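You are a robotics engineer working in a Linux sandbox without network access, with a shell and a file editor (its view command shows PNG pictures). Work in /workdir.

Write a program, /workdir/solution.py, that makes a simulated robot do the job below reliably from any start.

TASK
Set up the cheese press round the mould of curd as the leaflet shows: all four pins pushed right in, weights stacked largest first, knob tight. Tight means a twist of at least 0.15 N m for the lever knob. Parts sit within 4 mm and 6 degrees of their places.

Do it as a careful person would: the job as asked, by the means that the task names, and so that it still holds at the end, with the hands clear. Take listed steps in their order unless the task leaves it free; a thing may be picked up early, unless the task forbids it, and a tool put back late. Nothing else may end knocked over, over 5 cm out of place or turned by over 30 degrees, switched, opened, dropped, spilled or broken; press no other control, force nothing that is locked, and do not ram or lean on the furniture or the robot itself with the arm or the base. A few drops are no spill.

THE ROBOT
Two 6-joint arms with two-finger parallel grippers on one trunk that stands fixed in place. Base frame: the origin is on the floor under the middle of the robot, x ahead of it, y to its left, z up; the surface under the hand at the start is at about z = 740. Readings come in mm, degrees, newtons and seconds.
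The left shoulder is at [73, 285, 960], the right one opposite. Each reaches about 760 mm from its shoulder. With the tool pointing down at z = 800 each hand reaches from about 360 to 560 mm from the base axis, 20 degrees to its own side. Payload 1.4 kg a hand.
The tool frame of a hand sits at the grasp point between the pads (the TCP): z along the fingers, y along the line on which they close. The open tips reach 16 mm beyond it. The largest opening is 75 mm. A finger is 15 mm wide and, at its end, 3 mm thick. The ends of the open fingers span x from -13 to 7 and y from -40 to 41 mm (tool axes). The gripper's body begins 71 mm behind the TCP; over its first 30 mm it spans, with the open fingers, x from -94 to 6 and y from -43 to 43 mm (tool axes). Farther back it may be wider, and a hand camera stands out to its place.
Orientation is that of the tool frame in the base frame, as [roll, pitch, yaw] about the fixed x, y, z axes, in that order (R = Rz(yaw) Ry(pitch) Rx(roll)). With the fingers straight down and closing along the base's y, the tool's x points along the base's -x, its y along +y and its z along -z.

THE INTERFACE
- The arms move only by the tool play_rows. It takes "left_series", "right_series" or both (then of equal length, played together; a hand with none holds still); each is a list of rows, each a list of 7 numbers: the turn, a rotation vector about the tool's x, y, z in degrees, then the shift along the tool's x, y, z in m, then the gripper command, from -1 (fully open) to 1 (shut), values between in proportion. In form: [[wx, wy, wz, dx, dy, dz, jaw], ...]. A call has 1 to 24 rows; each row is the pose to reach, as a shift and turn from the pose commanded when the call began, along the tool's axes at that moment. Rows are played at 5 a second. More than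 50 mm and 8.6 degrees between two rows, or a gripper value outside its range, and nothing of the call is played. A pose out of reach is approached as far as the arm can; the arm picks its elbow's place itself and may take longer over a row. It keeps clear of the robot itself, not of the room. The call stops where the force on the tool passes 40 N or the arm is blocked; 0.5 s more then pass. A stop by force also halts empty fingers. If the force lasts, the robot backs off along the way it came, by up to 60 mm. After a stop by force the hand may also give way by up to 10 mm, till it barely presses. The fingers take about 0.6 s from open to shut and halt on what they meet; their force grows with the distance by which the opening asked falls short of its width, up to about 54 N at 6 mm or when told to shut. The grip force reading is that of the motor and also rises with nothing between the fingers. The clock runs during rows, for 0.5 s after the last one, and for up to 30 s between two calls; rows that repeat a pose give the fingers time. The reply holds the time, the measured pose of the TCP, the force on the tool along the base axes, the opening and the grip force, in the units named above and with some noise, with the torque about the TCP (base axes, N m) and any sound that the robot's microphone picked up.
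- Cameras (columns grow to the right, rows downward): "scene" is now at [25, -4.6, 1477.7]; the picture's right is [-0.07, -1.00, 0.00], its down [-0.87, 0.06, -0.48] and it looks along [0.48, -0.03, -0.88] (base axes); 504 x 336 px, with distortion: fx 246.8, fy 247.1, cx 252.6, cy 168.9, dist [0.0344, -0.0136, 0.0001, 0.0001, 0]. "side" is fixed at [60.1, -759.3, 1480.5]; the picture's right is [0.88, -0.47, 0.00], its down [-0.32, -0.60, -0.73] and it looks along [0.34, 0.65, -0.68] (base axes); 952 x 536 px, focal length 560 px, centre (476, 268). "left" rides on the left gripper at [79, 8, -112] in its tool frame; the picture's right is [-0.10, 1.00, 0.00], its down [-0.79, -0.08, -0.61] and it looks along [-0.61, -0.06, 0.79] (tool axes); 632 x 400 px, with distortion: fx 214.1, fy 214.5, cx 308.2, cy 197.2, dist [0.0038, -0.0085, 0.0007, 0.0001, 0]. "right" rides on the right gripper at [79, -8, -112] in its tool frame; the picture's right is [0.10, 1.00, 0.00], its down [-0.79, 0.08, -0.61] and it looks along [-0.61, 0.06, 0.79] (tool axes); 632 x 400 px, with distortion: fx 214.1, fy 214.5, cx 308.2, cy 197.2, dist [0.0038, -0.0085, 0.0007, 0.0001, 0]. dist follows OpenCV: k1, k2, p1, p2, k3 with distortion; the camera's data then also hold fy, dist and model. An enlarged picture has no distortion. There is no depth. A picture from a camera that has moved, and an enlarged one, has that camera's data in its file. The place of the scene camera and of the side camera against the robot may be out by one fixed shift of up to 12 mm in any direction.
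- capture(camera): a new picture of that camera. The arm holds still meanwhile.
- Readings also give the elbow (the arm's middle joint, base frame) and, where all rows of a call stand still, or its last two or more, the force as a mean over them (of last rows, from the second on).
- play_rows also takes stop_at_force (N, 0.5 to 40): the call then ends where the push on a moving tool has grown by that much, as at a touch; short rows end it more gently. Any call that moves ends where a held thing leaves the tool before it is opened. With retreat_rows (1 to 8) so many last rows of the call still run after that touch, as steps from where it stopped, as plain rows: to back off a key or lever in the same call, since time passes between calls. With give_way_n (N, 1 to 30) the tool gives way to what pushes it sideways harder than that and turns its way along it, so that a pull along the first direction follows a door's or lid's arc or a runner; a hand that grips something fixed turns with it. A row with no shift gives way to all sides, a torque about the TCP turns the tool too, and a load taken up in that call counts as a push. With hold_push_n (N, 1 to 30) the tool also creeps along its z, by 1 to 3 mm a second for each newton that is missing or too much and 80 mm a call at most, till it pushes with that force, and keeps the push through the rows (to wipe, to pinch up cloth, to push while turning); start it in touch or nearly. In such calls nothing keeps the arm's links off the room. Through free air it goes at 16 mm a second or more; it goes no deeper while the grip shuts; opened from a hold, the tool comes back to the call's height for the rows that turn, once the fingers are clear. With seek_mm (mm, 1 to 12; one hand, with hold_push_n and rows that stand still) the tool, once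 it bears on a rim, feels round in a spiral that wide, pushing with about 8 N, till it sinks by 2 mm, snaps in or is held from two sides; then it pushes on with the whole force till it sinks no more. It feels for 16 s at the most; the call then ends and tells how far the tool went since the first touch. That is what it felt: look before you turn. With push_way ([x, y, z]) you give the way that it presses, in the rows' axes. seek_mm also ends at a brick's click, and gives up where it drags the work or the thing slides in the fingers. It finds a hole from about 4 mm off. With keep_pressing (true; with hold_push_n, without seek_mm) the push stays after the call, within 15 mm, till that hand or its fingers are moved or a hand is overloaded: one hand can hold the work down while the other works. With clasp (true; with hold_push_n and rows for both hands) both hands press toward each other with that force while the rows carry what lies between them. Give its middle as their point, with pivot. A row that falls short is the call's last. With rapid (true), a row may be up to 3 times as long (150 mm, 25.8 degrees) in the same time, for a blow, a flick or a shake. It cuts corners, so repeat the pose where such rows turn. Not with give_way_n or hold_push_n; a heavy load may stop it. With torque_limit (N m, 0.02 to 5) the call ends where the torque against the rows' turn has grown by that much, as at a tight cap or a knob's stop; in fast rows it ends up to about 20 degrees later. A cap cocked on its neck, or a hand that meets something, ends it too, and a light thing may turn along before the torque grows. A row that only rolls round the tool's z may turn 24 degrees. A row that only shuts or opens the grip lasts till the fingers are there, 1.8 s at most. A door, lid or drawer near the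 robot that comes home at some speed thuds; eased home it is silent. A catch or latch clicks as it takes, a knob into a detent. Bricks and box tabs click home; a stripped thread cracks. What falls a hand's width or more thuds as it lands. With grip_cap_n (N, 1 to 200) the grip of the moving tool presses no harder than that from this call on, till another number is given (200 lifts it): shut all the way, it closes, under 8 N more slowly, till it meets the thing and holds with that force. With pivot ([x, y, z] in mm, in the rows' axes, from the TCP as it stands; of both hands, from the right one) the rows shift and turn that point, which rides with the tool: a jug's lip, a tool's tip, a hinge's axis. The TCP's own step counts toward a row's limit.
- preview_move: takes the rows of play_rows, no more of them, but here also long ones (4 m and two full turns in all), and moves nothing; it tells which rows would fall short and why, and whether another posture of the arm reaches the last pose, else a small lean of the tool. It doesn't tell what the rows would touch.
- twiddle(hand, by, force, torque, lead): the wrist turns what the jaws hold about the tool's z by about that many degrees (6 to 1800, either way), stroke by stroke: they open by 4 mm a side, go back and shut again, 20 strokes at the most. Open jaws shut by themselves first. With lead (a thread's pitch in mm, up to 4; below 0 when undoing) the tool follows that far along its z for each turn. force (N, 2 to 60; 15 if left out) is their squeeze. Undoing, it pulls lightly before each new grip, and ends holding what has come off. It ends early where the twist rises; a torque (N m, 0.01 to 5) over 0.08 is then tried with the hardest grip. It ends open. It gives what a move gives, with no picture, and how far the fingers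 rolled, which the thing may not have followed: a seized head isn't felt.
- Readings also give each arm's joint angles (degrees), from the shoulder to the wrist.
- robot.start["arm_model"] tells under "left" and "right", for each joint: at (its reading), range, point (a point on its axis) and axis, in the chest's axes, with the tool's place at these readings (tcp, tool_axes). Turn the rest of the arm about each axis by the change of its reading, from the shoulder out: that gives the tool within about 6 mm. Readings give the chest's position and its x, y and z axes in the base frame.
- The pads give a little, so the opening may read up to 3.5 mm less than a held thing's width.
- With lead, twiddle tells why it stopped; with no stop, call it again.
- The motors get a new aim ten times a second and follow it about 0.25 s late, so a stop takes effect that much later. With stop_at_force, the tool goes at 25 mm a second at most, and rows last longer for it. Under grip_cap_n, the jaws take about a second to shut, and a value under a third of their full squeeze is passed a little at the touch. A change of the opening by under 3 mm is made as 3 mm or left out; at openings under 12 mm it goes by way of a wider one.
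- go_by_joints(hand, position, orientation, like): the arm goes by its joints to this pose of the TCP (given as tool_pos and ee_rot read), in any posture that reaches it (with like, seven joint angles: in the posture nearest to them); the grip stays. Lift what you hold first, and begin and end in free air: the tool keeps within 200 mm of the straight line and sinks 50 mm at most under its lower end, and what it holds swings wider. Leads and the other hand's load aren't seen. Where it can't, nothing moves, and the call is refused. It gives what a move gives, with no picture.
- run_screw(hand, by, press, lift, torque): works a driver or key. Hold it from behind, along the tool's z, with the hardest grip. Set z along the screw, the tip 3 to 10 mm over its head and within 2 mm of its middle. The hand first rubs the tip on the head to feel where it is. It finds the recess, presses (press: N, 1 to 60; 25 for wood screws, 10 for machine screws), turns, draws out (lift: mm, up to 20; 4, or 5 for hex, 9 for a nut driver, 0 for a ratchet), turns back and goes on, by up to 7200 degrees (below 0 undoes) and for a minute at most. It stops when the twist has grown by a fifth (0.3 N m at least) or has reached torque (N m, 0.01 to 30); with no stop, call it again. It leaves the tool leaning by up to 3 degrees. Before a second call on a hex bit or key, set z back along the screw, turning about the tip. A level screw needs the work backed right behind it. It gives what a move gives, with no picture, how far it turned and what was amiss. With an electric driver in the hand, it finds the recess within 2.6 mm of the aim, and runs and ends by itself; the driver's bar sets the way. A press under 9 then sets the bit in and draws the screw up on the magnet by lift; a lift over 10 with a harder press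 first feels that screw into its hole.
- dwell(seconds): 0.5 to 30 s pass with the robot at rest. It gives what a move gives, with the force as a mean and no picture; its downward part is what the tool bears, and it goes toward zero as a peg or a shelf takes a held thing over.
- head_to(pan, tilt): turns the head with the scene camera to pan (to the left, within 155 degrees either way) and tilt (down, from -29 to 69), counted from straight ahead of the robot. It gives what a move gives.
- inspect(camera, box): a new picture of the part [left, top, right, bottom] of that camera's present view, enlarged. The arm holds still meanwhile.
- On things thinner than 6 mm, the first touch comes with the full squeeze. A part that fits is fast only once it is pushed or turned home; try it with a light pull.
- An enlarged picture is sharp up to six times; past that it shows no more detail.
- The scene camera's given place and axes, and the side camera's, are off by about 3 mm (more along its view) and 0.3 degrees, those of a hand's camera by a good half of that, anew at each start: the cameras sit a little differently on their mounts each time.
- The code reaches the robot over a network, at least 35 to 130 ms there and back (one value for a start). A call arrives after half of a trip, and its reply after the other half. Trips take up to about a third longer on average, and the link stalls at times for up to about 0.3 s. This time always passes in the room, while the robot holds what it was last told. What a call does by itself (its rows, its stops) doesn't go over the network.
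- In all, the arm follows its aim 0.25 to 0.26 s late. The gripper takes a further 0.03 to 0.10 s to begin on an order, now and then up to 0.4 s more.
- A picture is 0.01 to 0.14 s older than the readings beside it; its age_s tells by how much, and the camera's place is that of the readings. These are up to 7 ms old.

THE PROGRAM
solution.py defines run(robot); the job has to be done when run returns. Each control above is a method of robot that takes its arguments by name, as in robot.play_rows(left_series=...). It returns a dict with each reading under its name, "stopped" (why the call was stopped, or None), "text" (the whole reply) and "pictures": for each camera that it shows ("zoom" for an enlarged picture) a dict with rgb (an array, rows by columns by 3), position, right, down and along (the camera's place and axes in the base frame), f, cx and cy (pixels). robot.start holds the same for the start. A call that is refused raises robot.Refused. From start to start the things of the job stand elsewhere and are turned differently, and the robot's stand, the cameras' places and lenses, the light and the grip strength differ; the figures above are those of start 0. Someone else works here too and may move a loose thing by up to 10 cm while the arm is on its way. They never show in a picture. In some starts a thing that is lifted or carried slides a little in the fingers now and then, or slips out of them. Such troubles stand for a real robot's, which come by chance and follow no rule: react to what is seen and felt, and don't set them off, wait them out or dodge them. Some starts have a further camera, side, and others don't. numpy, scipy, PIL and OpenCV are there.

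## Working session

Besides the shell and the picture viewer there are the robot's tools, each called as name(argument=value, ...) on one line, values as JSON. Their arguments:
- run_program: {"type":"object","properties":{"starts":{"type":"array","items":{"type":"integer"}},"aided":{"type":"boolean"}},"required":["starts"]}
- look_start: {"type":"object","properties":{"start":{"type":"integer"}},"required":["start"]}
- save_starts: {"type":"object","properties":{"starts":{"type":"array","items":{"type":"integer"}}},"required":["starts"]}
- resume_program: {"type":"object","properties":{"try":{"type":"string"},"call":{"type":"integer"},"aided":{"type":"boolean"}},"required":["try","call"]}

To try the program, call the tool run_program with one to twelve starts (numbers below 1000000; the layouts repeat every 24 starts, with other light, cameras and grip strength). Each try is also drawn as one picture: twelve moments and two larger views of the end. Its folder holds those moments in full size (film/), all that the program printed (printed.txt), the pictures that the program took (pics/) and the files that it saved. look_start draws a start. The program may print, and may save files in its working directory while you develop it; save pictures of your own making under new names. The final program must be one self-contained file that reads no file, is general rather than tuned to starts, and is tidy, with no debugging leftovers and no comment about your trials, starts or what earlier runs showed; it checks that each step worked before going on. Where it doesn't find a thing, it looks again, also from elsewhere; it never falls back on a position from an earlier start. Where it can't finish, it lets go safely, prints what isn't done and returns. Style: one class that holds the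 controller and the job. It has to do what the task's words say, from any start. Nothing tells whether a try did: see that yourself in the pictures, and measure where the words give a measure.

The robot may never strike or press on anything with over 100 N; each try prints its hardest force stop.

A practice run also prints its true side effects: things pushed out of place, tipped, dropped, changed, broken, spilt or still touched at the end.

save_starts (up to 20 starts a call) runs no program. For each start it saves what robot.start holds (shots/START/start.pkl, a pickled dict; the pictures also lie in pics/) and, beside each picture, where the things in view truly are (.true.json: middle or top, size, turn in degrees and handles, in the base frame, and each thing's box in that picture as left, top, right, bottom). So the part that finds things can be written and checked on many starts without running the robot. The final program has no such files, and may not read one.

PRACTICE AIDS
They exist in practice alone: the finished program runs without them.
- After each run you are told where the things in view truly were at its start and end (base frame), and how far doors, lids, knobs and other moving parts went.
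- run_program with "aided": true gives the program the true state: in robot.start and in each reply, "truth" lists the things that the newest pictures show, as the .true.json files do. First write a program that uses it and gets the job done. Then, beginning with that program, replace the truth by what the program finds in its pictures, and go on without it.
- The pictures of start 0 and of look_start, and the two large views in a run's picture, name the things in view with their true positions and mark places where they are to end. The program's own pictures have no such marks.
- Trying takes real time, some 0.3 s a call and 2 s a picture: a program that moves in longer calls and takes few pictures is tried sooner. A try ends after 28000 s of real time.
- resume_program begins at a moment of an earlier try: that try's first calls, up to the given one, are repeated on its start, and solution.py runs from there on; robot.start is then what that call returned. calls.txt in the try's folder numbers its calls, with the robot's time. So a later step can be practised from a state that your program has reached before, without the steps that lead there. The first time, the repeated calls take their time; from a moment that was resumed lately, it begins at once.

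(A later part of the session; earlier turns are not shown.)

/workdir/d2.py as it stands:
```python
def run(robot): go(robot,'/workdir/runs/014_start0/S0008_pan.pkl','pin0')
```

```bash
cd /workdir && cat src/g_control.py
```

```text
# ------------------------------------------------------------------------------------------ the robot

MASS = dict(frame=1.0, pan=0.12, mould=0.25, follower=0.05, bar=0.11, pin=0.04, plunger=0.02, lever=0.15, knob=0.03,
            black=0.22, red=0.17, green=0.13, yellow=0.1)
MASS_CENTRE = dict(frame=(-6, 0, 33), lever=(-12, 0, 12), pin=(-14, 0, 0))
ORDER = ("pan", "mould", "follower", "bar", "pin0", "pin1", "plunger", "lever", "pin2", "pin3", *WEIGHTS, "knob")
LEADS = dict(bar=[(-85, 0, 0), (85, 0, 0)], lever=[(PIVOT, 0, 0), (PIVOT + POSTS[1] - POSTS[0], 0, 0)], pin=[(35, 0, 0)])
PECKS = [(0, 0), (0, 0)] + [(radius * np.cos(angle), radius * np.sin(angle))
                            for radius, count in ((1.1, 6), (2.1, 10)) for angle in np.arange(count) * 2 * np.pi / count]
SURE = 0.85  # the score from which a search counts as a find
UNMODELLED = ("robot", "leaflet", "stranger", "unseen")


class CheesePress:
    """The controller of the two arms, and the job."""

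    def __init__(self, robot):
        self.robot, start = robot, robot.start
        self.parts, self.fixtures = {}, [Record(kind="robot", form=SHAPES["robot"], pose=pose())]
        self.head, self.head_fault, self.table = None, pose(), None
        self.arms = [make_arm(name, start["arm_model"][name], np.array(start["chest position"]))
                     for name in ("left", "right")]
        for arm in self.arms:
            arm.command = self.read_pose(start, arm)
            arm.motor = arm.link = angles_for(arm, arm.command)
            arm.opening, arm.jaw, arm.held, arm.centre, arm.lens_shift = 75.0, -1.0, None, np.zeros(3), np.zeros(3)
            self.calibrate_lens(arm, start["pictures"][arm.name], start)

    @property
    def things(self):
        return [part for part in self.parts.values() if part.pose is not None] + self.fixtures

    def others(self, *left_out):
        return [thing for thing in self.things if not any(thing is other for other in left_out)]

    # ---- moving an arm

    @staticmethod
    def read_pose(reply, arm):
        rotation = Rotation.from_euler("xyz", reply[f"{arm.name}_ee_rot"], degrees=True)
        return pose(reply[f"{arm.name}_tool_pos"], rotation.as_matrix())

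    def note(self, reply, mover=None, path=()):
        """Takes in a reply's readings; the links follow the motors through the play along the mover's path."""
        for arm in self.arms:
            motor = angles_for(arm, self.read_pose(reply, arm))
            for angles in [*(path + motor - path[-1] if arm is mover else ()), motor]:
                arm.link = np.clip(arm.link, angles - PLAY, angles + PLAY)
            moved = np.linalg.norm(motor - arm.motor)
            kept = np.r_[np.full(6, np.exp(-moved / 30)), np.ones(15)]
            arm.faults.mean *= kept
            arm.faults.cov *= np.outer(kept, kept)
            loosen(arm.faults, 0.2 * np.sqrt(1 - kept[:6] ** 2))
            arm.motor, arm.opening = motor, reply[f"{arm.name}_opening"]
            if arm.held:
                arm.held.pose = self.tool(arm) @ arm.in_hand
        return reply

    @staticmethod
    def fault(arm, angles):
        return fault_rates(arm, angles, arm.drag.mean[12], arm.centre) @ arm.faults.mean

    def angles(self, arm):
        """Where the joints truly stand."""
        return arm.link + self.fault(arm, arm.link)

    def tool(self, arm):
        return tool_at(arm, self.angles(arm))

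    def play(self, arm, commands):
        """Sends joint angles as rows, with more rows between them where a step would be too long."""
        tools, last, reply = [], arm.command, None
        for tool in tool_at(arm, np.array(commands)):
            length, angle = apart(last, tool)
            count = int(max(length / 48, angle / 8.3)) + 1
            tools += [between(last, tool, k / count) for k in range(1, count + 1)]
            last = tool
        for first in range(0, len(tools), 24):
            moves = [inverse(arm.command) @ tool for tool in tools[first:first + 24]]
            rows = [[*map(float, turn_of(move)), *map(float, move[:3, 3] / 1000), arm.jaw] for move in moves]
            reply = self.robot.play_rows(**{f"{arm.name}_series": rows})
            arm.command = arm.command @ moves[-1]
            arm.command[:3, :3] = turn(turn_of(arm.command))
            if reply["stopped"]:
                self.note(reply)
                arm.command = self.read_pose(reply, arm)
                raise Trouble(f"the {arm.name} arm was stopped: {reply['stopped']}")
        return reply

    def drive(self, arm, path, push=None, free=True):
        """Follows true joint angles, leading each joint by its friction, play and sag; free moves refine those.

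        A push is a force that the tool is to exert at its pads on top of that.
        """
        if not np.isfinite(path).all():
            raise Trouble(f"the {arm.name} arm can't reach")
        links = path - self.fault(arm, path - self.fault(arm, path))
        link, way, motors, ways = arm.link, np.zeros(6), [], []
        for goal in links:
            moving = np.abs(goal - link) > 0.04
            link, way = np.where(moving, goal, link), np.where(moving, np.sign(goal - link), way)
            motors.append(np.where(way == 0, arm.motor, link + way * PLAY))
            ways.append(way)
        motors, ways = np.array(motors), np.array(ways)
        per_kg = torques(arm, path, 9.81 * Z, arm.centre) / STIFFNESS
        commands = motors + arm.drag.mean[:6] + ways * arm.drag.mean[6:12] + per_kg * arm.drag.mean[12]
        if push is not None:
            commands += torques(arm, path, push, PAD) / STIFFNESS
        travel = np.linalg.norm(motors[-1] - arm.motor)
        self.note(self.play(arm, [*commands, commands[-1]]), arm, motors)
        loosen(arm.drag, np.r_[np.full(6, min(0.04 + 0.012 * travel, 0.35)), FRICTION * min(0.02 + 0.004 * travel, 0.12)])
        if free and way.any():
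            rates = np.c_[np.eye(6), np.diag(way), per_kg[-1]][way != 0]
            gain = arm.drag.cov @ rates.T @ np.linalg.inv(rates @ arm.drag.cov @ rates.T + 0.015 * np.eye(len(rates)))
            arm.drag.mean += gain @ (motors[-1] - arm.motor)[way != 0]
            arm.drag.cov -= gain @ rates @ arm.drag.cov
            arm.drag.mean[6:12] = np.clip(arm.drag.mean[6:12], 0.3 * FRICTION, 2.5 * FRICTION)

    def slide(self, arm, tool, step=12.0, **how):
        """Takes the tool straight to a pose, slowing down at the end."""
        path = line(arm, self.tool(arm), tool, step)
        last = path[-2] if len(path) > 1 else self.angles(arm)
        self.drive(arm, np.vstack([path[:-1], last + np.outer((0.6, 0.9, 1), path[-1] - last)]), **how)

    def settle(self, arm, tool, points=(PAD,), tolerance=0.7, tries=6):
        """Brings points of the tool to their places at a tool pose, with the tool turned about right."""
        if apart(self.tool(arm), tool)[0] > 4 or apart(self.tool(arm), tool)[1] > 2:
            self.slide(arm, tool)
        for _ in range(tries):
            now, angles = self.tool(arm), self.angles(arm)
            misses, askew = carry(tool, points) - carry(now, points), turn_of(tool @ inverse(now))
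            if np.linalg.norm(misses, axis=1).max() < tolerance and np.linalg.norm(askew) < max(0.8, tolerance / 2):
                break
            turns, shifts = np.split(joint_rates(arm, angles), 2)
            rates = np.vstack([1.2 * turns] + [3 * (shifts + np.cross(np.radians(turns.T), now[:3, :3] @ point).T)
                                               for point in points])
            step = np.linalg.solve(rates.T @ rates + np.eye(6), rates.T @ np.r_[1.2 * askew, 3 * misses.ravel()])
            self.drive(arm, np.array([angles + step] * 2))

    def spheres(self, arm, opening=None):
        rows = hand_spheres(arm, max(arm.opening, opening or 0))
        return np.vstack([rows, part_spheres(arm.held.form, arm.in_hand)]) if arm.held else rows

    def travel(self, arm, tool, opening=None):
        """Takes the tool to a pose along a free way, with empty jaws going to an opening meanwhile."""
        goal, spheres = angles_for(arm, tool), self.spheres(arm, opening)
        level = arm.in_hand[:3, 2] if arm.held and arm.held.kind == "mould" else None
        if leeway(arm, goal) < 1:
            raise Trouble(f"the {arm.name} arm can't reach")
        corners = route(arm, self.angles(arm), goal, spheres, self.others(arm.held), level)
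        if corners is None:
            raise Trouble(f"no free way for the {arm.name} arm")
        if opening:
            arm.jaw = 1 - opening / 37.5
        path = spread_out(arm, corners, 30 if arm.held else 38)
        path = np.vstack([path[0], path, path[-1], path[-1]])
        self.drive(arm, (path[:-2] + 2 * path[1:-1] + path[2:]) / 4)

    def rest(self, arm, rows=1):
        """Takes the lead off the joints, so that the arm stays where it is without pressing on anything."""
        self.drive(arm, np.array([self.angles(arm)] * rows), free=False)

    def set_jaws(self, arm, opening):
        arm.jaw = 1 - min(opening, 75) / 37.5
        self.rest(arm, 5)

    def park(self, arm):
        if arm.side * arm.motor[0] < 80:
            self.travel(arm, aim((60, arm.side * 560, 980), arm.side * 90, 10), 75)

    # ---- looking

    def calibrate_lens(self, arm, picture, reply):
        """Finds how far a hand's camera sits from where it is said to, from the open fingers in its picture."""
        view, tool = make_view(picture), self.read_pose(reply, arm)
        arm.lens = copy_at(view, inverse(tool) @ view.pose)
        fingers = Record(form=hand_shape(reply[f"{arm.name}_opening"] - 1.3, 1.0), pose=tool.copy())
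        fingers.form.edges = fingers.form.edges[fingers.form.edges[:, 2] > -30]
        fit([view], [fingers], [freedom([fingers], tool[:3, 3], 0, 2)], rough=1, widths=(4, 2.5))
        if fingers.support > 0.4:
            arm.lens_shift = -carry(inverse(tool), fingers.pose[:3, 3])

    def hand_view(self, arm, points=None):
        """A picture from a hand, enlarged round the points if any are given, placed where the hand truly is."""
        if points is None:
            view = make_view(self.robot.capture(camera=arm.name)["pictures"][arm.name])
        else:
            box = zoom_box(copy_at(arm.lens, self.tool(arm) @ arm.lens.pose), points, 0.4)
            view = make_view(self.robot.inspect(camera=arm.name, box=box)["pictures"]["zoom"])
        read = tool_at(arm, arm.motor)
        view.pose = self.tool(arm) @ pose(arm.lens_shift) @ inverse(read) @ view.pose
        return view

    def press_parts(self):
        return [part for part in self.parts.values() if part.mounted]

    def follow_slip(self, arm, views, hand):
        """Moves the held part in the fingers if the pictures show it clearly better elsewhere."""
        part, best = arm.held, None
        for spread in (0, 1, 3):
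            trial = copy_at(part, part.pose)
            loose = freedom([trial], carry(hand.pose, PAD), 0.7 + spread * np.array([1, 3, 1.5]),
                            0.7 + spread * np.array([2, 0.5, 2]), hand.pose[:3, :3])
            fit(views[:1], [trial], [loose], [hand, *self.others(part)], bool(spread), (4, 2.5))
            if not best or trial.support > best.support + 0.1:
                best = trial
            if best.support > 0.6:
                break
        part.pose = best.pose

    def look(self, arm, focus=None, points=None, seated=False, width=1.0):
        """Fits the hand, what it holds and the things about it to new pictures from that hand.

        The part in focus is searched for more widely, and in all directions if it has just been seated.
        Points ask for an enlarged picture besides the whole one.
        """
        views = [self.hand_view(arm)] + ([] if points is None else [self.hand_view(arm, points)])
        loosen(arm.faults, np.full(6, 0.12))
        hand = Record(form=hand_shape(arm.opening), pose=self.tool(arm))
        before, press = hand.pose.copy(), self.press_parts()
        rates = joint_rates(arm, arm.link) @ fault_rates(arm, arm.link, arm.drag.mean[12], arm.centre)
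        prior = rates @ arm.faults.cov @ rates.T
        modes = np.linalg.cholesky(prior)
        freedoms = [Record(members=[*views, hand] + [arm.held] * bool(arm.held), centre=before[:3, 3], modes=modes)]
        if arm.held:
            self.follow_slip(arm, views, hand)
        if focus:
            turns, shifts = ((1.5, 1.5, 1.5), (1.5, 1.5, 3)) if seated else ((0, 0, min(300 / focus.form.radius, 8)), (3, 3, 0))
            freedoms.append(freedom(press if focus.mounted else [focus], carry(focus.pose, focus.form.centre),
                                    width * np.array(turns), width * np.array(shifts)))
        rough = len(freedoms)
        if arm.held:
            freedoms.append(freedom([arm.held], carry(before, PAD), 0.5, 0.5))
        shown = [thing for thing in self.things if thing.kind not in UNMODELLED]
        for group in [press] + [[thing] for thing in self.others(*press) if thing.kind not in UNMODELLED]:
            if group and group[0] is not arm.held:
                freedoms.append(freedom(group, group[0].pose[:3, 3], (0, 0, 0.7), (1.2, 1.2, 0)))
        posterior = modes @ fit(views, shown, freedoms, [hand], rough, (6, 4, 2.5))[:6, :6] @ modes.T
        gain = arm.faults.cov @ rates.T @ np.linalg.inv(prior)
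        for _ in range(3):
            now = self.tool(arm)
            arm.faults.mean += gain @ np.r_[turn_of(hand.pose @ inverse(now)), (hand.pose - now)[:3, 3]]
        arm.faults.cov -= gain @ (prior - posterior) @ gain.T
        if arm.held:
            arm.in_hand = inverse(hand.pose) @ arm.held.pose
        return views, hand
```

```bash
cd /workdir && cat src/h_job.py; cat dev.py; cat mk.sh; cat build.py
```

```text
    def head_view(self, points=None):
        """A picture from the head, enlarged round the points if any are given."""
        if points is None:
            view = self.head = make_view(self.robot.capture(camera="scene")["pictures"]["scene"])
        else:
            box = zoom_box(self.head, points, 0.2)
            view = make_view(self.robot.inspect(camera="scene", box=box)["pictures"]["zoom"])
        return copy_at(view, self.head_fault @ view.pose)

    def table_views(self):
        for arm in self.arms:
            self.park(arm)
        self.note(self.robot.head_to(pan=0, tilt=60))
        return [self.head_view()] + [self.head_view(list(itertools.product((200, 800), (y - 250, y + 250), [TABLE])))
                                     for y in (-480, 480, 0)]

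    def survey(self):
        """Finds the table and all that stands on it."""
        self.fixtures.append(Record(kind="unseen", form=SHAPES["unseen"], pose=pose()))
        views = self.table_views()
        self.fixtures.pop()
        self.table = table_outline(views)
        for kind in ("frame", "leaflet", "lever", "bar", "pan", "mould", "follower", "full rack", *WEIGHTS, "plunger", "knob"):
            best = search(views, kind, self.things, self.table)
            thing = Record(name=kind, kind=kind, form=SHAPES[kind], mounted=False,
                           pose=best.pose if best.score > (0.45 if kind == "leaflet" else SURE) else None)
            if kind in MASS:
                self.parts[kind] = thing
            elif thing.pose is not None:
                self.fixtures.append(thing)
        shown, before = [thing for thing in self.things if thing.kind != "robot"], views[0].pose
        fit(views[1:], shown, [freedom(views, before[:3, 3], (0.3, 0.3, 0), (0, 0, 8))]
            + [freedom([thing], thing.pose[:3, 3], (0, 0, 3), (20, 20, 0)) for thing in shown], widths=(4, 4, 2.5, 2.5))
        self.head_fault = views[0].pose @ inverse(before)
        self.fixtures += strangers(views, self.things, self.table)
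        rack = next((thing for thing in self.fixtures if thing.kind == "full rack"), None)
        for index, place in enumerate(RACK_PLACES):
            self.parts[f"pin{index}"] = Record(name=f"pin{index}", kind="pin", form=SHAPES["pin"], mounted=False,
                                               pose=rack and rack.pose @ place)
        if rack:
            rack.kind, rack.form = "rack", SHAPES["rack"]
        for part in self.parts.values():
            if part.pose is None:
                self.find(part, [])

    def other_views(self):
        """Pictures of the table from a raised hand at several places."""
        for arm in self.arms:
            self.make_room(arm)
            for y, heading in ((150, 0), (450, -10), (600, -45), (-50, 25)):
                self.travel(arm, aim((380, arm.side * y, 1060), arm.side * heading, 5))
                views, hand = self.look(arm)
                yield views, [hand]

    def find(self, part, *first):
        """Searches for a part in the given pictures, then in those from the head, then from the hands."""
        part.pose = None
        from_head = ((self.table_views(), []) for _ in first[0][:1])
        for views, hands in itertools.chain(first[0], from_head, self.other_views()):
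            best = search(views, part.kind, self.things + hands, self.table)
            if best.score > SURE:
                part.pose = best.pose
                return
        raise Trouble(f"the {part.kind} is nowhere to be seen")

    # ---- handling a part

    def make_room(self, arm):
        for other in self.arms:
            if other is not arm:
                self.park(other)

    def load(self, arm, part=None):
        """Tells the controller what weight the hand bears."""
        mass = MASS[part.kind] if part else 0.0
        arm.drag.cov[12], arm.drag.cov[:, 12] = 0, 0
        arm.drag.mean[12], arm.drag.cov[12, 12] = mass, (0.3 * mass) ** 2
        if part:
            arm.centre = carry(arm.in_hand, MASS_CENTRE.get(part.kind, part.form.centre))

    def grip(self, part, plan):
        """Goes to a part, looks where it truly lies, and shuts the jaws on it."""
        arm = plan.arm
        self.make_room(arm)
        self.travel(arm, shifted(part.pose @ plan.grasp, -HOVER * plan.way), plan.opening)
        for height in (0.6 * HOVER, 0):
            seen = self.look(arm, part)
            if part.support < 0.3:
                self.find(part, [(seen[0], [seen[1]])])
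                raise Trouble(f"the {part.kind} was not where it had been")
            self.settle(arm, shifted(part.pose @ plan.grasp, -height * plan.way), tolerance=2.5 if height else 1.2)
        self.set_jaws(arm, 0)
        if not -4.5 < arm.opening - plan.width < 3:
            self.set_jaws(arm, plan.opening)
            self.slide(arm, shifted(self.tool(arm), -HOVER * plan.way))
            raise Trouble(f"the {part.kind} did not come between the pads")
        arm.held, arm.in_hand, arm.width = part, inverse(plan.grasp), plan.width
        self.load(arm, part)

    def check_hold(self, arm, focus=None, points=None):
        """Looks how the held part sits in the fingers."""
        self.look(arm, focus, points)
        if arm.held.support < 0.25:
            raise Trouble(f"the {arm.held.kind} is not seen in the hand")

    def take(self, part, plan):
        self.grip(part, plan)
        self.slide(plan.arm, shifted(self.tool(plan.arm), HOVER * Z))
        self.check_hold(plan.arm)

    def let_go(self, arm, away, opening=None):
        """Hands the weight over to what the part rests on, opens the jaws and backs away."""
        self.load(arm)
        self.rest(arm, 2)
        arm.held = None
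        self.set_jaws(arm, opening or arm.width + 12)
        self.slide(arm, shifted(self.tool(arm), away))

    def lay(self, arm, goal):
        """Sets the held part down on the table."""
        part = arm.held
        self.travel(arm, shifted(goal, 30 * Z) @ inverse(arm.in_hand))
        self.check_hold(arm)
        self.settle(arm, shifted(goal, 6 * Z) @ inverse(arm.in_hand), tolerance=2)
        self.slide(arm, shifted(goal, -4 * Z) @ inverse(arm.in_hand), free=False)
        self.let_go(arm, HOVER * Z)
        part.pose = resting(part.kind, part.pose[:3, 3], bearing(part.pose[:, 0]))

    def on_table(self, points):
        return within(self.table, points, 25) & (points[..., 0] > 200)

    # ---- the frame

    def haul(self, frame, plan):
        """Lifts the frame just clear of the table and takes it through the places of the plan."""
        arm, before = plan.arm, frame.pose
        self.grip(frame, plan)
        change = frame.pose @ inverse(before)
        tools = [shifted(between(change @ place, place, min(k / 4, 1)), 10 * Z) @ plan.grasp
                 for k, place in enumerate(plan.places)]
        self.settle(arm, tools[0], tolerance=3, tries=3)
        for first in range(1, len(tools), 4):
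            self.drive(arm, np.vstack([line(arm, a, b, 15) for a, b in zip(tools[first - 1:], tools[first:first + 4])]))
        self.settle(arm, tools[-1], tolerance=3, tries=3)
        self.slide(arm, shifted(tools[-1], -14 * Z), free=False)
        self.let_go(arm, -HOVER * self.tool(arm)[:3, 2], plan.opening)
        frame.pose = resting("frame", frame.pose[:3, 3], bearing(frame.pose[:, 0]))
        seen = self.look(arm, frame, width=2.5)
        if frame.support < 0.3:
            self.find(frame, [(seen[0], [seen[1]])])

    def place_frame(self):
        """Stands the frame with its front to the robot where the hands reach all of it, clearing the way first."""
        frame = self.parts["frame"]
        stand = best_stand(self.arms, frame, self.others(frame))
        there = copy_at(frame, stand.pose)
        for part in stand.blocking:
            if part.kind in MASS:
                spots = free_spots(part, self.others(part) + [copy_at(frame, place) for place in stand.way[::3]] + [there],
                                   self.on_table)
                target = seat_of(part.name, {**self.parts, "frame": there}) if part.kind in ("bar", "lever") else None
                plan = best_relay(self.arms, part, target, self.others(part), spots, self.others(part, frame) + [there])
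                if not plan:
                    raise Trouble(f"the {part.kind} can't be moved out of the way")
                self.take(part, plan)
                self.lay(plan.arm, plan.goal)
        for _ in range(5):
            length, angle = apart(frame.pose, stand.pose)
            if length < 14 and angle < 5:
                break
            plan = best_haul(self.arms, frame, stand.pose, self.others(frame))
            if not plan:
                raise Trouble("the frame can't be moved")
            self.haul(frame, plan)
        frame.mounted = True

    # ---- fitting a part

    def aim_at(self, part, goal):
        """A part's seat as it now is, with the one of its poses that is nearest to the goal."""
        target = seat_of(part.name, self.parts)
        target.goal = min(target.goals, key=lambda place: apart(place, goal)[1])
        target.across = np.linalg.svd(target.way[None])[2][1:]
        target.leads = np.array(LEADS.get(part.kind, [(0, 0, 0)]), float)
        return target

    @staticmethod
    def short_of(part, target):
        """How far a part still has to go into its seat."""
        return ((carry(target.goal, target.leads) - carry(part.pose, target.leads)) @ target.way).mean()

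    @staticmethod
    def tool_for(arm, target, short, aside=(0, 0)):
        return shifted(target.goal, aside @ target.across - short * target.way) @ inverse(arm.in_hand)

    def line_up(self, arm, target, aside, looks):
        """Brings the held part just before the rim of its seat, looking again till it stays there."""
        part = arm.held
        for again in range(looks, -1, -1):
            leads = carry(arm.in_hand, target.leads)
            self.settle(arm, self.tool_for(arm, target, target.depth + 4, aside), leads, 0.45)
            if again:
                points = carry(part.pose, target.leads)
                self.check_hold(arm, points=np.vstack([points + 30 * way for way in (X, Y, Z, -X, -Y, -Z)]))
                target = self.aim_at(part, target.goal)
                misses = carry(self.tool_for(arm, target, target.depth + 4, aside) @ arm.in_hand, target.leads) \
                    - carry(part.pose, target.leads)
                if np.linalg.norm(misses @ target.across.T, axis=1).max() < 0.5 and np.abs(misses @ target.way).max() < 2:
                    break
        return target

    def wiggle(self, arm, target, short, aside, size):
        """Rocks the held part about its seat's axis while pressing it on."""
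        middle, tools = carry(arm.held.pose, target.leads).mean(0), []
        for angle in np.arange(1, 17) * np.pi / 4:
            swing = size * np.array([np.cos(angle), np.sin(angle)]) * (angle < 12)
            rocked = about(middle, swing[::-1] @ target.across * 0.7 + target.way * 0.6 * swing[0])
            tools.append(rocked @ self.tool_for(arm, target, short, aside + swing))
        self.drive(arm, angles_for(arm, np.array(tools)), free=False)

    def advance(self, arm, target, aside):
        """Feeds the held part into its seat till it goes no farther; gives how far it is short then."""
        short, stalls = self.short_of(arm.held, target), 0
        while stalls < (2 if short > target.depth - 3 else 3):
            step = 10 if short > target.depth - 3 else 16
            aim_short = max(short - step, -4) - 5 * stalls
            if stalls:
                self.wiggle(arm, target, aim_short, aside, 0.8 * stalls)
            else:
                self.slide(arm, self.tool_for(arm, target, aim_short, aside), 5, free=False)
            short, last = self.short_of(arm.held, target), short
            if short < 1 and aim_short <= -4:
                break
            stalls = stalls + 1 if last - short < 2.5 else 0
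        return short

    def insert(self, arm, goal):
        """Takes the held part to its seat and into it, trying round about where it meets the rim."""
        part = arm.held
        target = self.aim_at(part, goal)
        self.travel(arm, self.tool_for(arm, target, target.depth + 25))
        self.check_hold(arm, self.parts["frame"])
        target = self.aim_at(part, goal)
        for count, aside in enumerate(np.array(PECKS)):
            target = self.line_up(arm, target, aside, 3 if count < 2 else int(count % 4 == 0))
            if self.advance(arm, target, aside) < 3:
                return target
            self.slide(arm, self.tool_for(arm, target, target.depth + 5, aside), 5, free=False)
        raise Trouble(f"the {part.kind} does not go in")

    def mount(self, name):
        """Takes a part to its seat, by way of another spot on the table if it can't get there as it lies."""
        part, target = self.parts[name], seat_of(name, self.parts)
        plan = best_carry(self.arms, part, target, self.others(part))
        if not plan or plan.cost > 7:
            spots = free_spots(part, self.others(part), self.on_table)
            relay = best_relay(self.arms, part, target, self.others(part), spots)
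            if relay and (not plan or relay.cost + 2 < plan.cost):
                self.take(part, relay)
                self.lay(relay.arm, relay.goal)
                plan = best_carry(self.arms, part, target, self.others(part))
        if not plan:
            raise Trouble(f"no hand can take the {part.kind} to its place")
        self.take(part, plan)
        target = self.insert(plan.arm, plan.goal)
        self.let_go(plan.arm, -(target.depth + 25) * target.way)
        part.pose = target.goal
        self.look(plan.arm, part, seated=True)
        length, angle = apart(part.pose, self.aim_at(part, part.pose).goal)
        part.pose, part.mounted = self.aim_at(part, part.pose).goal, True

    # ---- the whole job

    def persist(self, step, *arguments):
        """Does a step, taking it up anew when it goes wrong."""
        for left in range(5, -1, -1):
            try:
                return step(*arguments)
            except Trouble as trouble:
                if not left or any(arm.held for arm in self.arms):
                    raise
                print(f"{trouble}; trying again")
import pickle,time,os,traceback,glob
from PIL import Image
np.set_printoptions(precision=1,suppress=True,linewidth=200)
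NAMES={'press frame':'frame','whey pan':'pan','cheese mould':'mould','follower disc':'follower','guide bar':'bar','plunger rod':'plunger','press lever':'lever','steel pin':'pin','black weight':'black','red weight':'red','green weight':'green','yellow weight':'yellow','lever knob':'knob'}
T0=time.time(); LOG=open('log.txt','w',buffering=1)
import builtins
def log(*a): builtins.print('[%d %.0f]'%(Spy.n,time.time()-T0),*a,file=LOG)
class Spy:
    n=0; truth=None; t=0; last=None
    def __init__(s,r): s.r=r; s.start=r.start; s.Refused=r.Refused; Spy.t=r.start.get('time_s')
    def __getattr__(s,k):
        def f(**kw):
            r=getattr(s.r,k)(**kw); Spy.n+=1; Spy.t=r.get('time_s',Spy.t)
            if 'left_force' in r: Spy.last={k:v for k,v in r.items() if k!='pictures'}
            if r.get('pictures') and 'truth' in r: Spy.truth=r['truth']
            if r.get('stopped'): log('STOPPED',r['text'][:400])
            for l in r.get('text','').split('\n'):
                if 'sound' in l.lower() or 'heard' in l.lower(): log('SOUND',l[:200])
            return r
        return f
def overlay(view,things,screens,k=1.5):
    im=cv2.resize(np.clip(view.rgb,0,255).astype(np.uint8),None,fx=k,fy=k,interpolation=cv2.INTER_CUBIC)
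    e=visible_edges(view,things,screens,gap=3)
    for p,c in zip(e.pixel,e.contrast):
        q=np.round((p+.5)*k-.5).astype(int); im[q[1]:q[1]+1,q[0]:q[0]+1]=(0,255,0) if c.any() else (255,0,255)
    return cv2.resize(im,(948,600))
def wrap_method(name,after=None,before=None):
    old=getattr(CheesePress,name)
    def f(self,*a,**k):
        b=before and before(self,*a,**k)
        r=old(self,*a,**k)
        if after: after(self,r,b,*a,**k)
        return r
    setattr(CheesePress,name,f)
def slim(t): return Record(kind=t.kind,name=getattr(t,'name',t.kind),pose=t.pose.copy(),mounted=getattr(t,'mounted',False))
def pre_look(self,arm,*a,**k): return self.tool(arm),arm.held and arm.in_hand.copy(),[slim(t) for t in self.things if t.kind not in UNMODELLED]
def post_look(self,r,b,arm,focus=None,points=None,seated=False,width=1.0):
    views,hand=r; shown=[t for t in self.things if t.kind not in UNMODELLED]
    Image.fromarray(np.hstack([overlay(v,shown,[hand]) for v in views])).save('L%04d.jpg'%Spy.n,quality=88)
    pickle.dump(dict(views=[Record(**{**vars(v),'rgb':v.rgb.astype(np.uint8),'slopes':{}}) for v in views],hand=hand.pose,opening=arm.opening,before=b,things=[slim(t) for t in shown],held=arm.held and arm.held.name,truth=Spy.truth,link=arm.link),open('L%04d.pkl'%Spy.n,'wb'))
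    m='look %s hand %s %s'%(arm.name[0],hand.pose[:3,3]-b[0][:3,3],turn_of(hand.pose@inverse(b[0])))
    if arm.held: d=arm.in_hand@inverse(b[1]); m+=' held %s %s'%(carry(d,PAD)-PAD,turn_of(d))
    if focus: o=[t for t in b[2] if t.name==focus.name][0]; m+=' focus %s %s'%(focus.pose[:3,3]-o.pose[:3,3],turn_of(focus.pose@inverse(o.pose)))
    log(m,' '.join('%s:%d/%.2f'%(getattr(t,'name',t.kind)[:4],t.seen,t.support) for t in shown if t.seen>60 or t is focus or t is arm.held))
wrap_method('look',post_look,pre_look)
wrap_method('grip',lambda s,r,b,part,plan:log('gripped',part.name,plan.arm.name,'opening',plan.arm.opening,'width',plan.width,'cost %.1f'%plan.cost,'tilt %.0f'%angle_between(s.tool(plan.arm)[:3,2],-Z),'q',plan.arm.motor.round()))
wrap_method('settle',lambda s,r,b,arm,tool,points=(PAD,),*a,**k:log('  settle n=%d'%(Spy.n-b),(carry(tool,points)-carry(s.tool(arm),points)).ravel(),turn_of(tool@inverse(s.tool(arm))),'m %.2f'%arm.drag.mean[12]),lambda *a,**k:Spy.n)
def st(s,arm,target): return 'short %.1f lat %s F %s'%(s.short_of(arm.held,target),((carry(arm.held.pose,target.leads)-carry(target.goal,target.leads))@target.across.T).ravel(),np.array(Spy.last[arm.name+'_force']))+' rot %s'%turn_of(arm.held.pose@inverse(target.goal))
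wrap_method('advance',lambda s,r,b,arm,target,aside:log('advance',aside,'depth',target.depth,st(s,arm,target)))
wrap_method('wiggle',lambda s,r,b,arm,target,*a:log('   wiggle',st(s,arm,target)),lambda s,arm,target,*a:log('   before',st(s,arm,target)))
wrap_method('travel',lambda s,r,b,arm,tool,*a:log('travel',arm.name,tool[:3,3].round(),'miss',tool[:3,3]-s.tool(arm)[:3,3],'m %.2f'%arm.drag.mean[12]))
def save(job,tag):
    d={k:v for k,v in vars(job).items() if k!='robot'}
    for v in [job.head]+[a.lens for a in job.arms]:
        if v: v.slopes={}
    pickle.dump((Spy.n,d),open('S%04d_%s.pkl'%(Spy.n,tag),'wb')); log('==== state',tag,'t',Spy.t)
def begin(robot,state=None):
    robot=Spy(robot)
    if not state: return CheesePress(robot)
    job=CheesePress.__new__(CheesePress); Spy.n,d=pickle.load(open(state,'rb')); vars(job).update(d); job.robot=robot
    for t in [*job.parts.values(),*job.fixtures]: t.form=SHAPES.get(t.kind,t.form)
    return job
def world(job): log('WORLD',' '.join('%s(%.0f,%.0f,%.0f)'%(t.kind,*carry(t.pose,t.form.centre)[:2],bearing(t.pose[:,0])) for t in job.things))
def print(*a): log('PRINT',*a)
def go(robot,state=None,stop=None):
    job=begin(robot,state)
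    try:
        if not state: job.persist(job.survey); world(job); log('head',job.head_fault[:3,3],[a.lens_shift for a in job.arms]); save(job,'frame')
        if not job.parts['frame'].mounted: job.persist(job.place_frame); world(job)
        for n in ORDER:
            if job.parts[n].mounted: continue
            save(job,n)
            if n==stop: break
            job.persist(job.mount,n)
        else: save(job,'end')
    except Exception: log(traceback.format_exc())
    return job
JL=open('joints.pkl','wb')
_play=CheesePress.play
def play(self,arm,commands):
    m0=arm.motor.copy(); r=_play(self,arm,commands)
    pickle.dump(dict(n=Spy.n,arm=arm.name,m0=m0,cmds=np.array(commands),m1=angles_for(arm,self.read_pose(r,arm)),drag=arm.drag.mean.copy(),F=r[arm.name+'_force'],M=r[arm.name+'_moment'],t=r['time_s'],q=r[arm.name+'_joint angles'],op=r[arm.name+'_opening']),JL); JL.flush()
    return r
CheesePress.play=play
_note=CheesePress.note
def note(self,reply,mover=None,path=()):
    if mover: pickle.dump(dict(want=path[-1].copy()),JL)
    return _note(self,reply,mover,path)
CheesePress.note=note
#!/bin/bash
# usage: mk.sh [state.pkl|-] [stop]
s=${1:--}; [ "$s" = "-" ] && s=None || s="'/workdir/$s'"
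echo "def run(robot): go(robot,$s,'$2')" > /workdir/d2.py
cd /workdir && python build.py dev.py d2.py
import sys,glob
parts=[open(f).read() for f in sorted(glob.glob('/workdir/src/*.py'))]
src=''.join(parts)
for f in sys.argv[1:]: src+='\n\n'+open(f).read()
open('/workdir/solution.py','w').write(src); compile(src,'solution.py','exec'); print(src.count('\n'),'lines')
```

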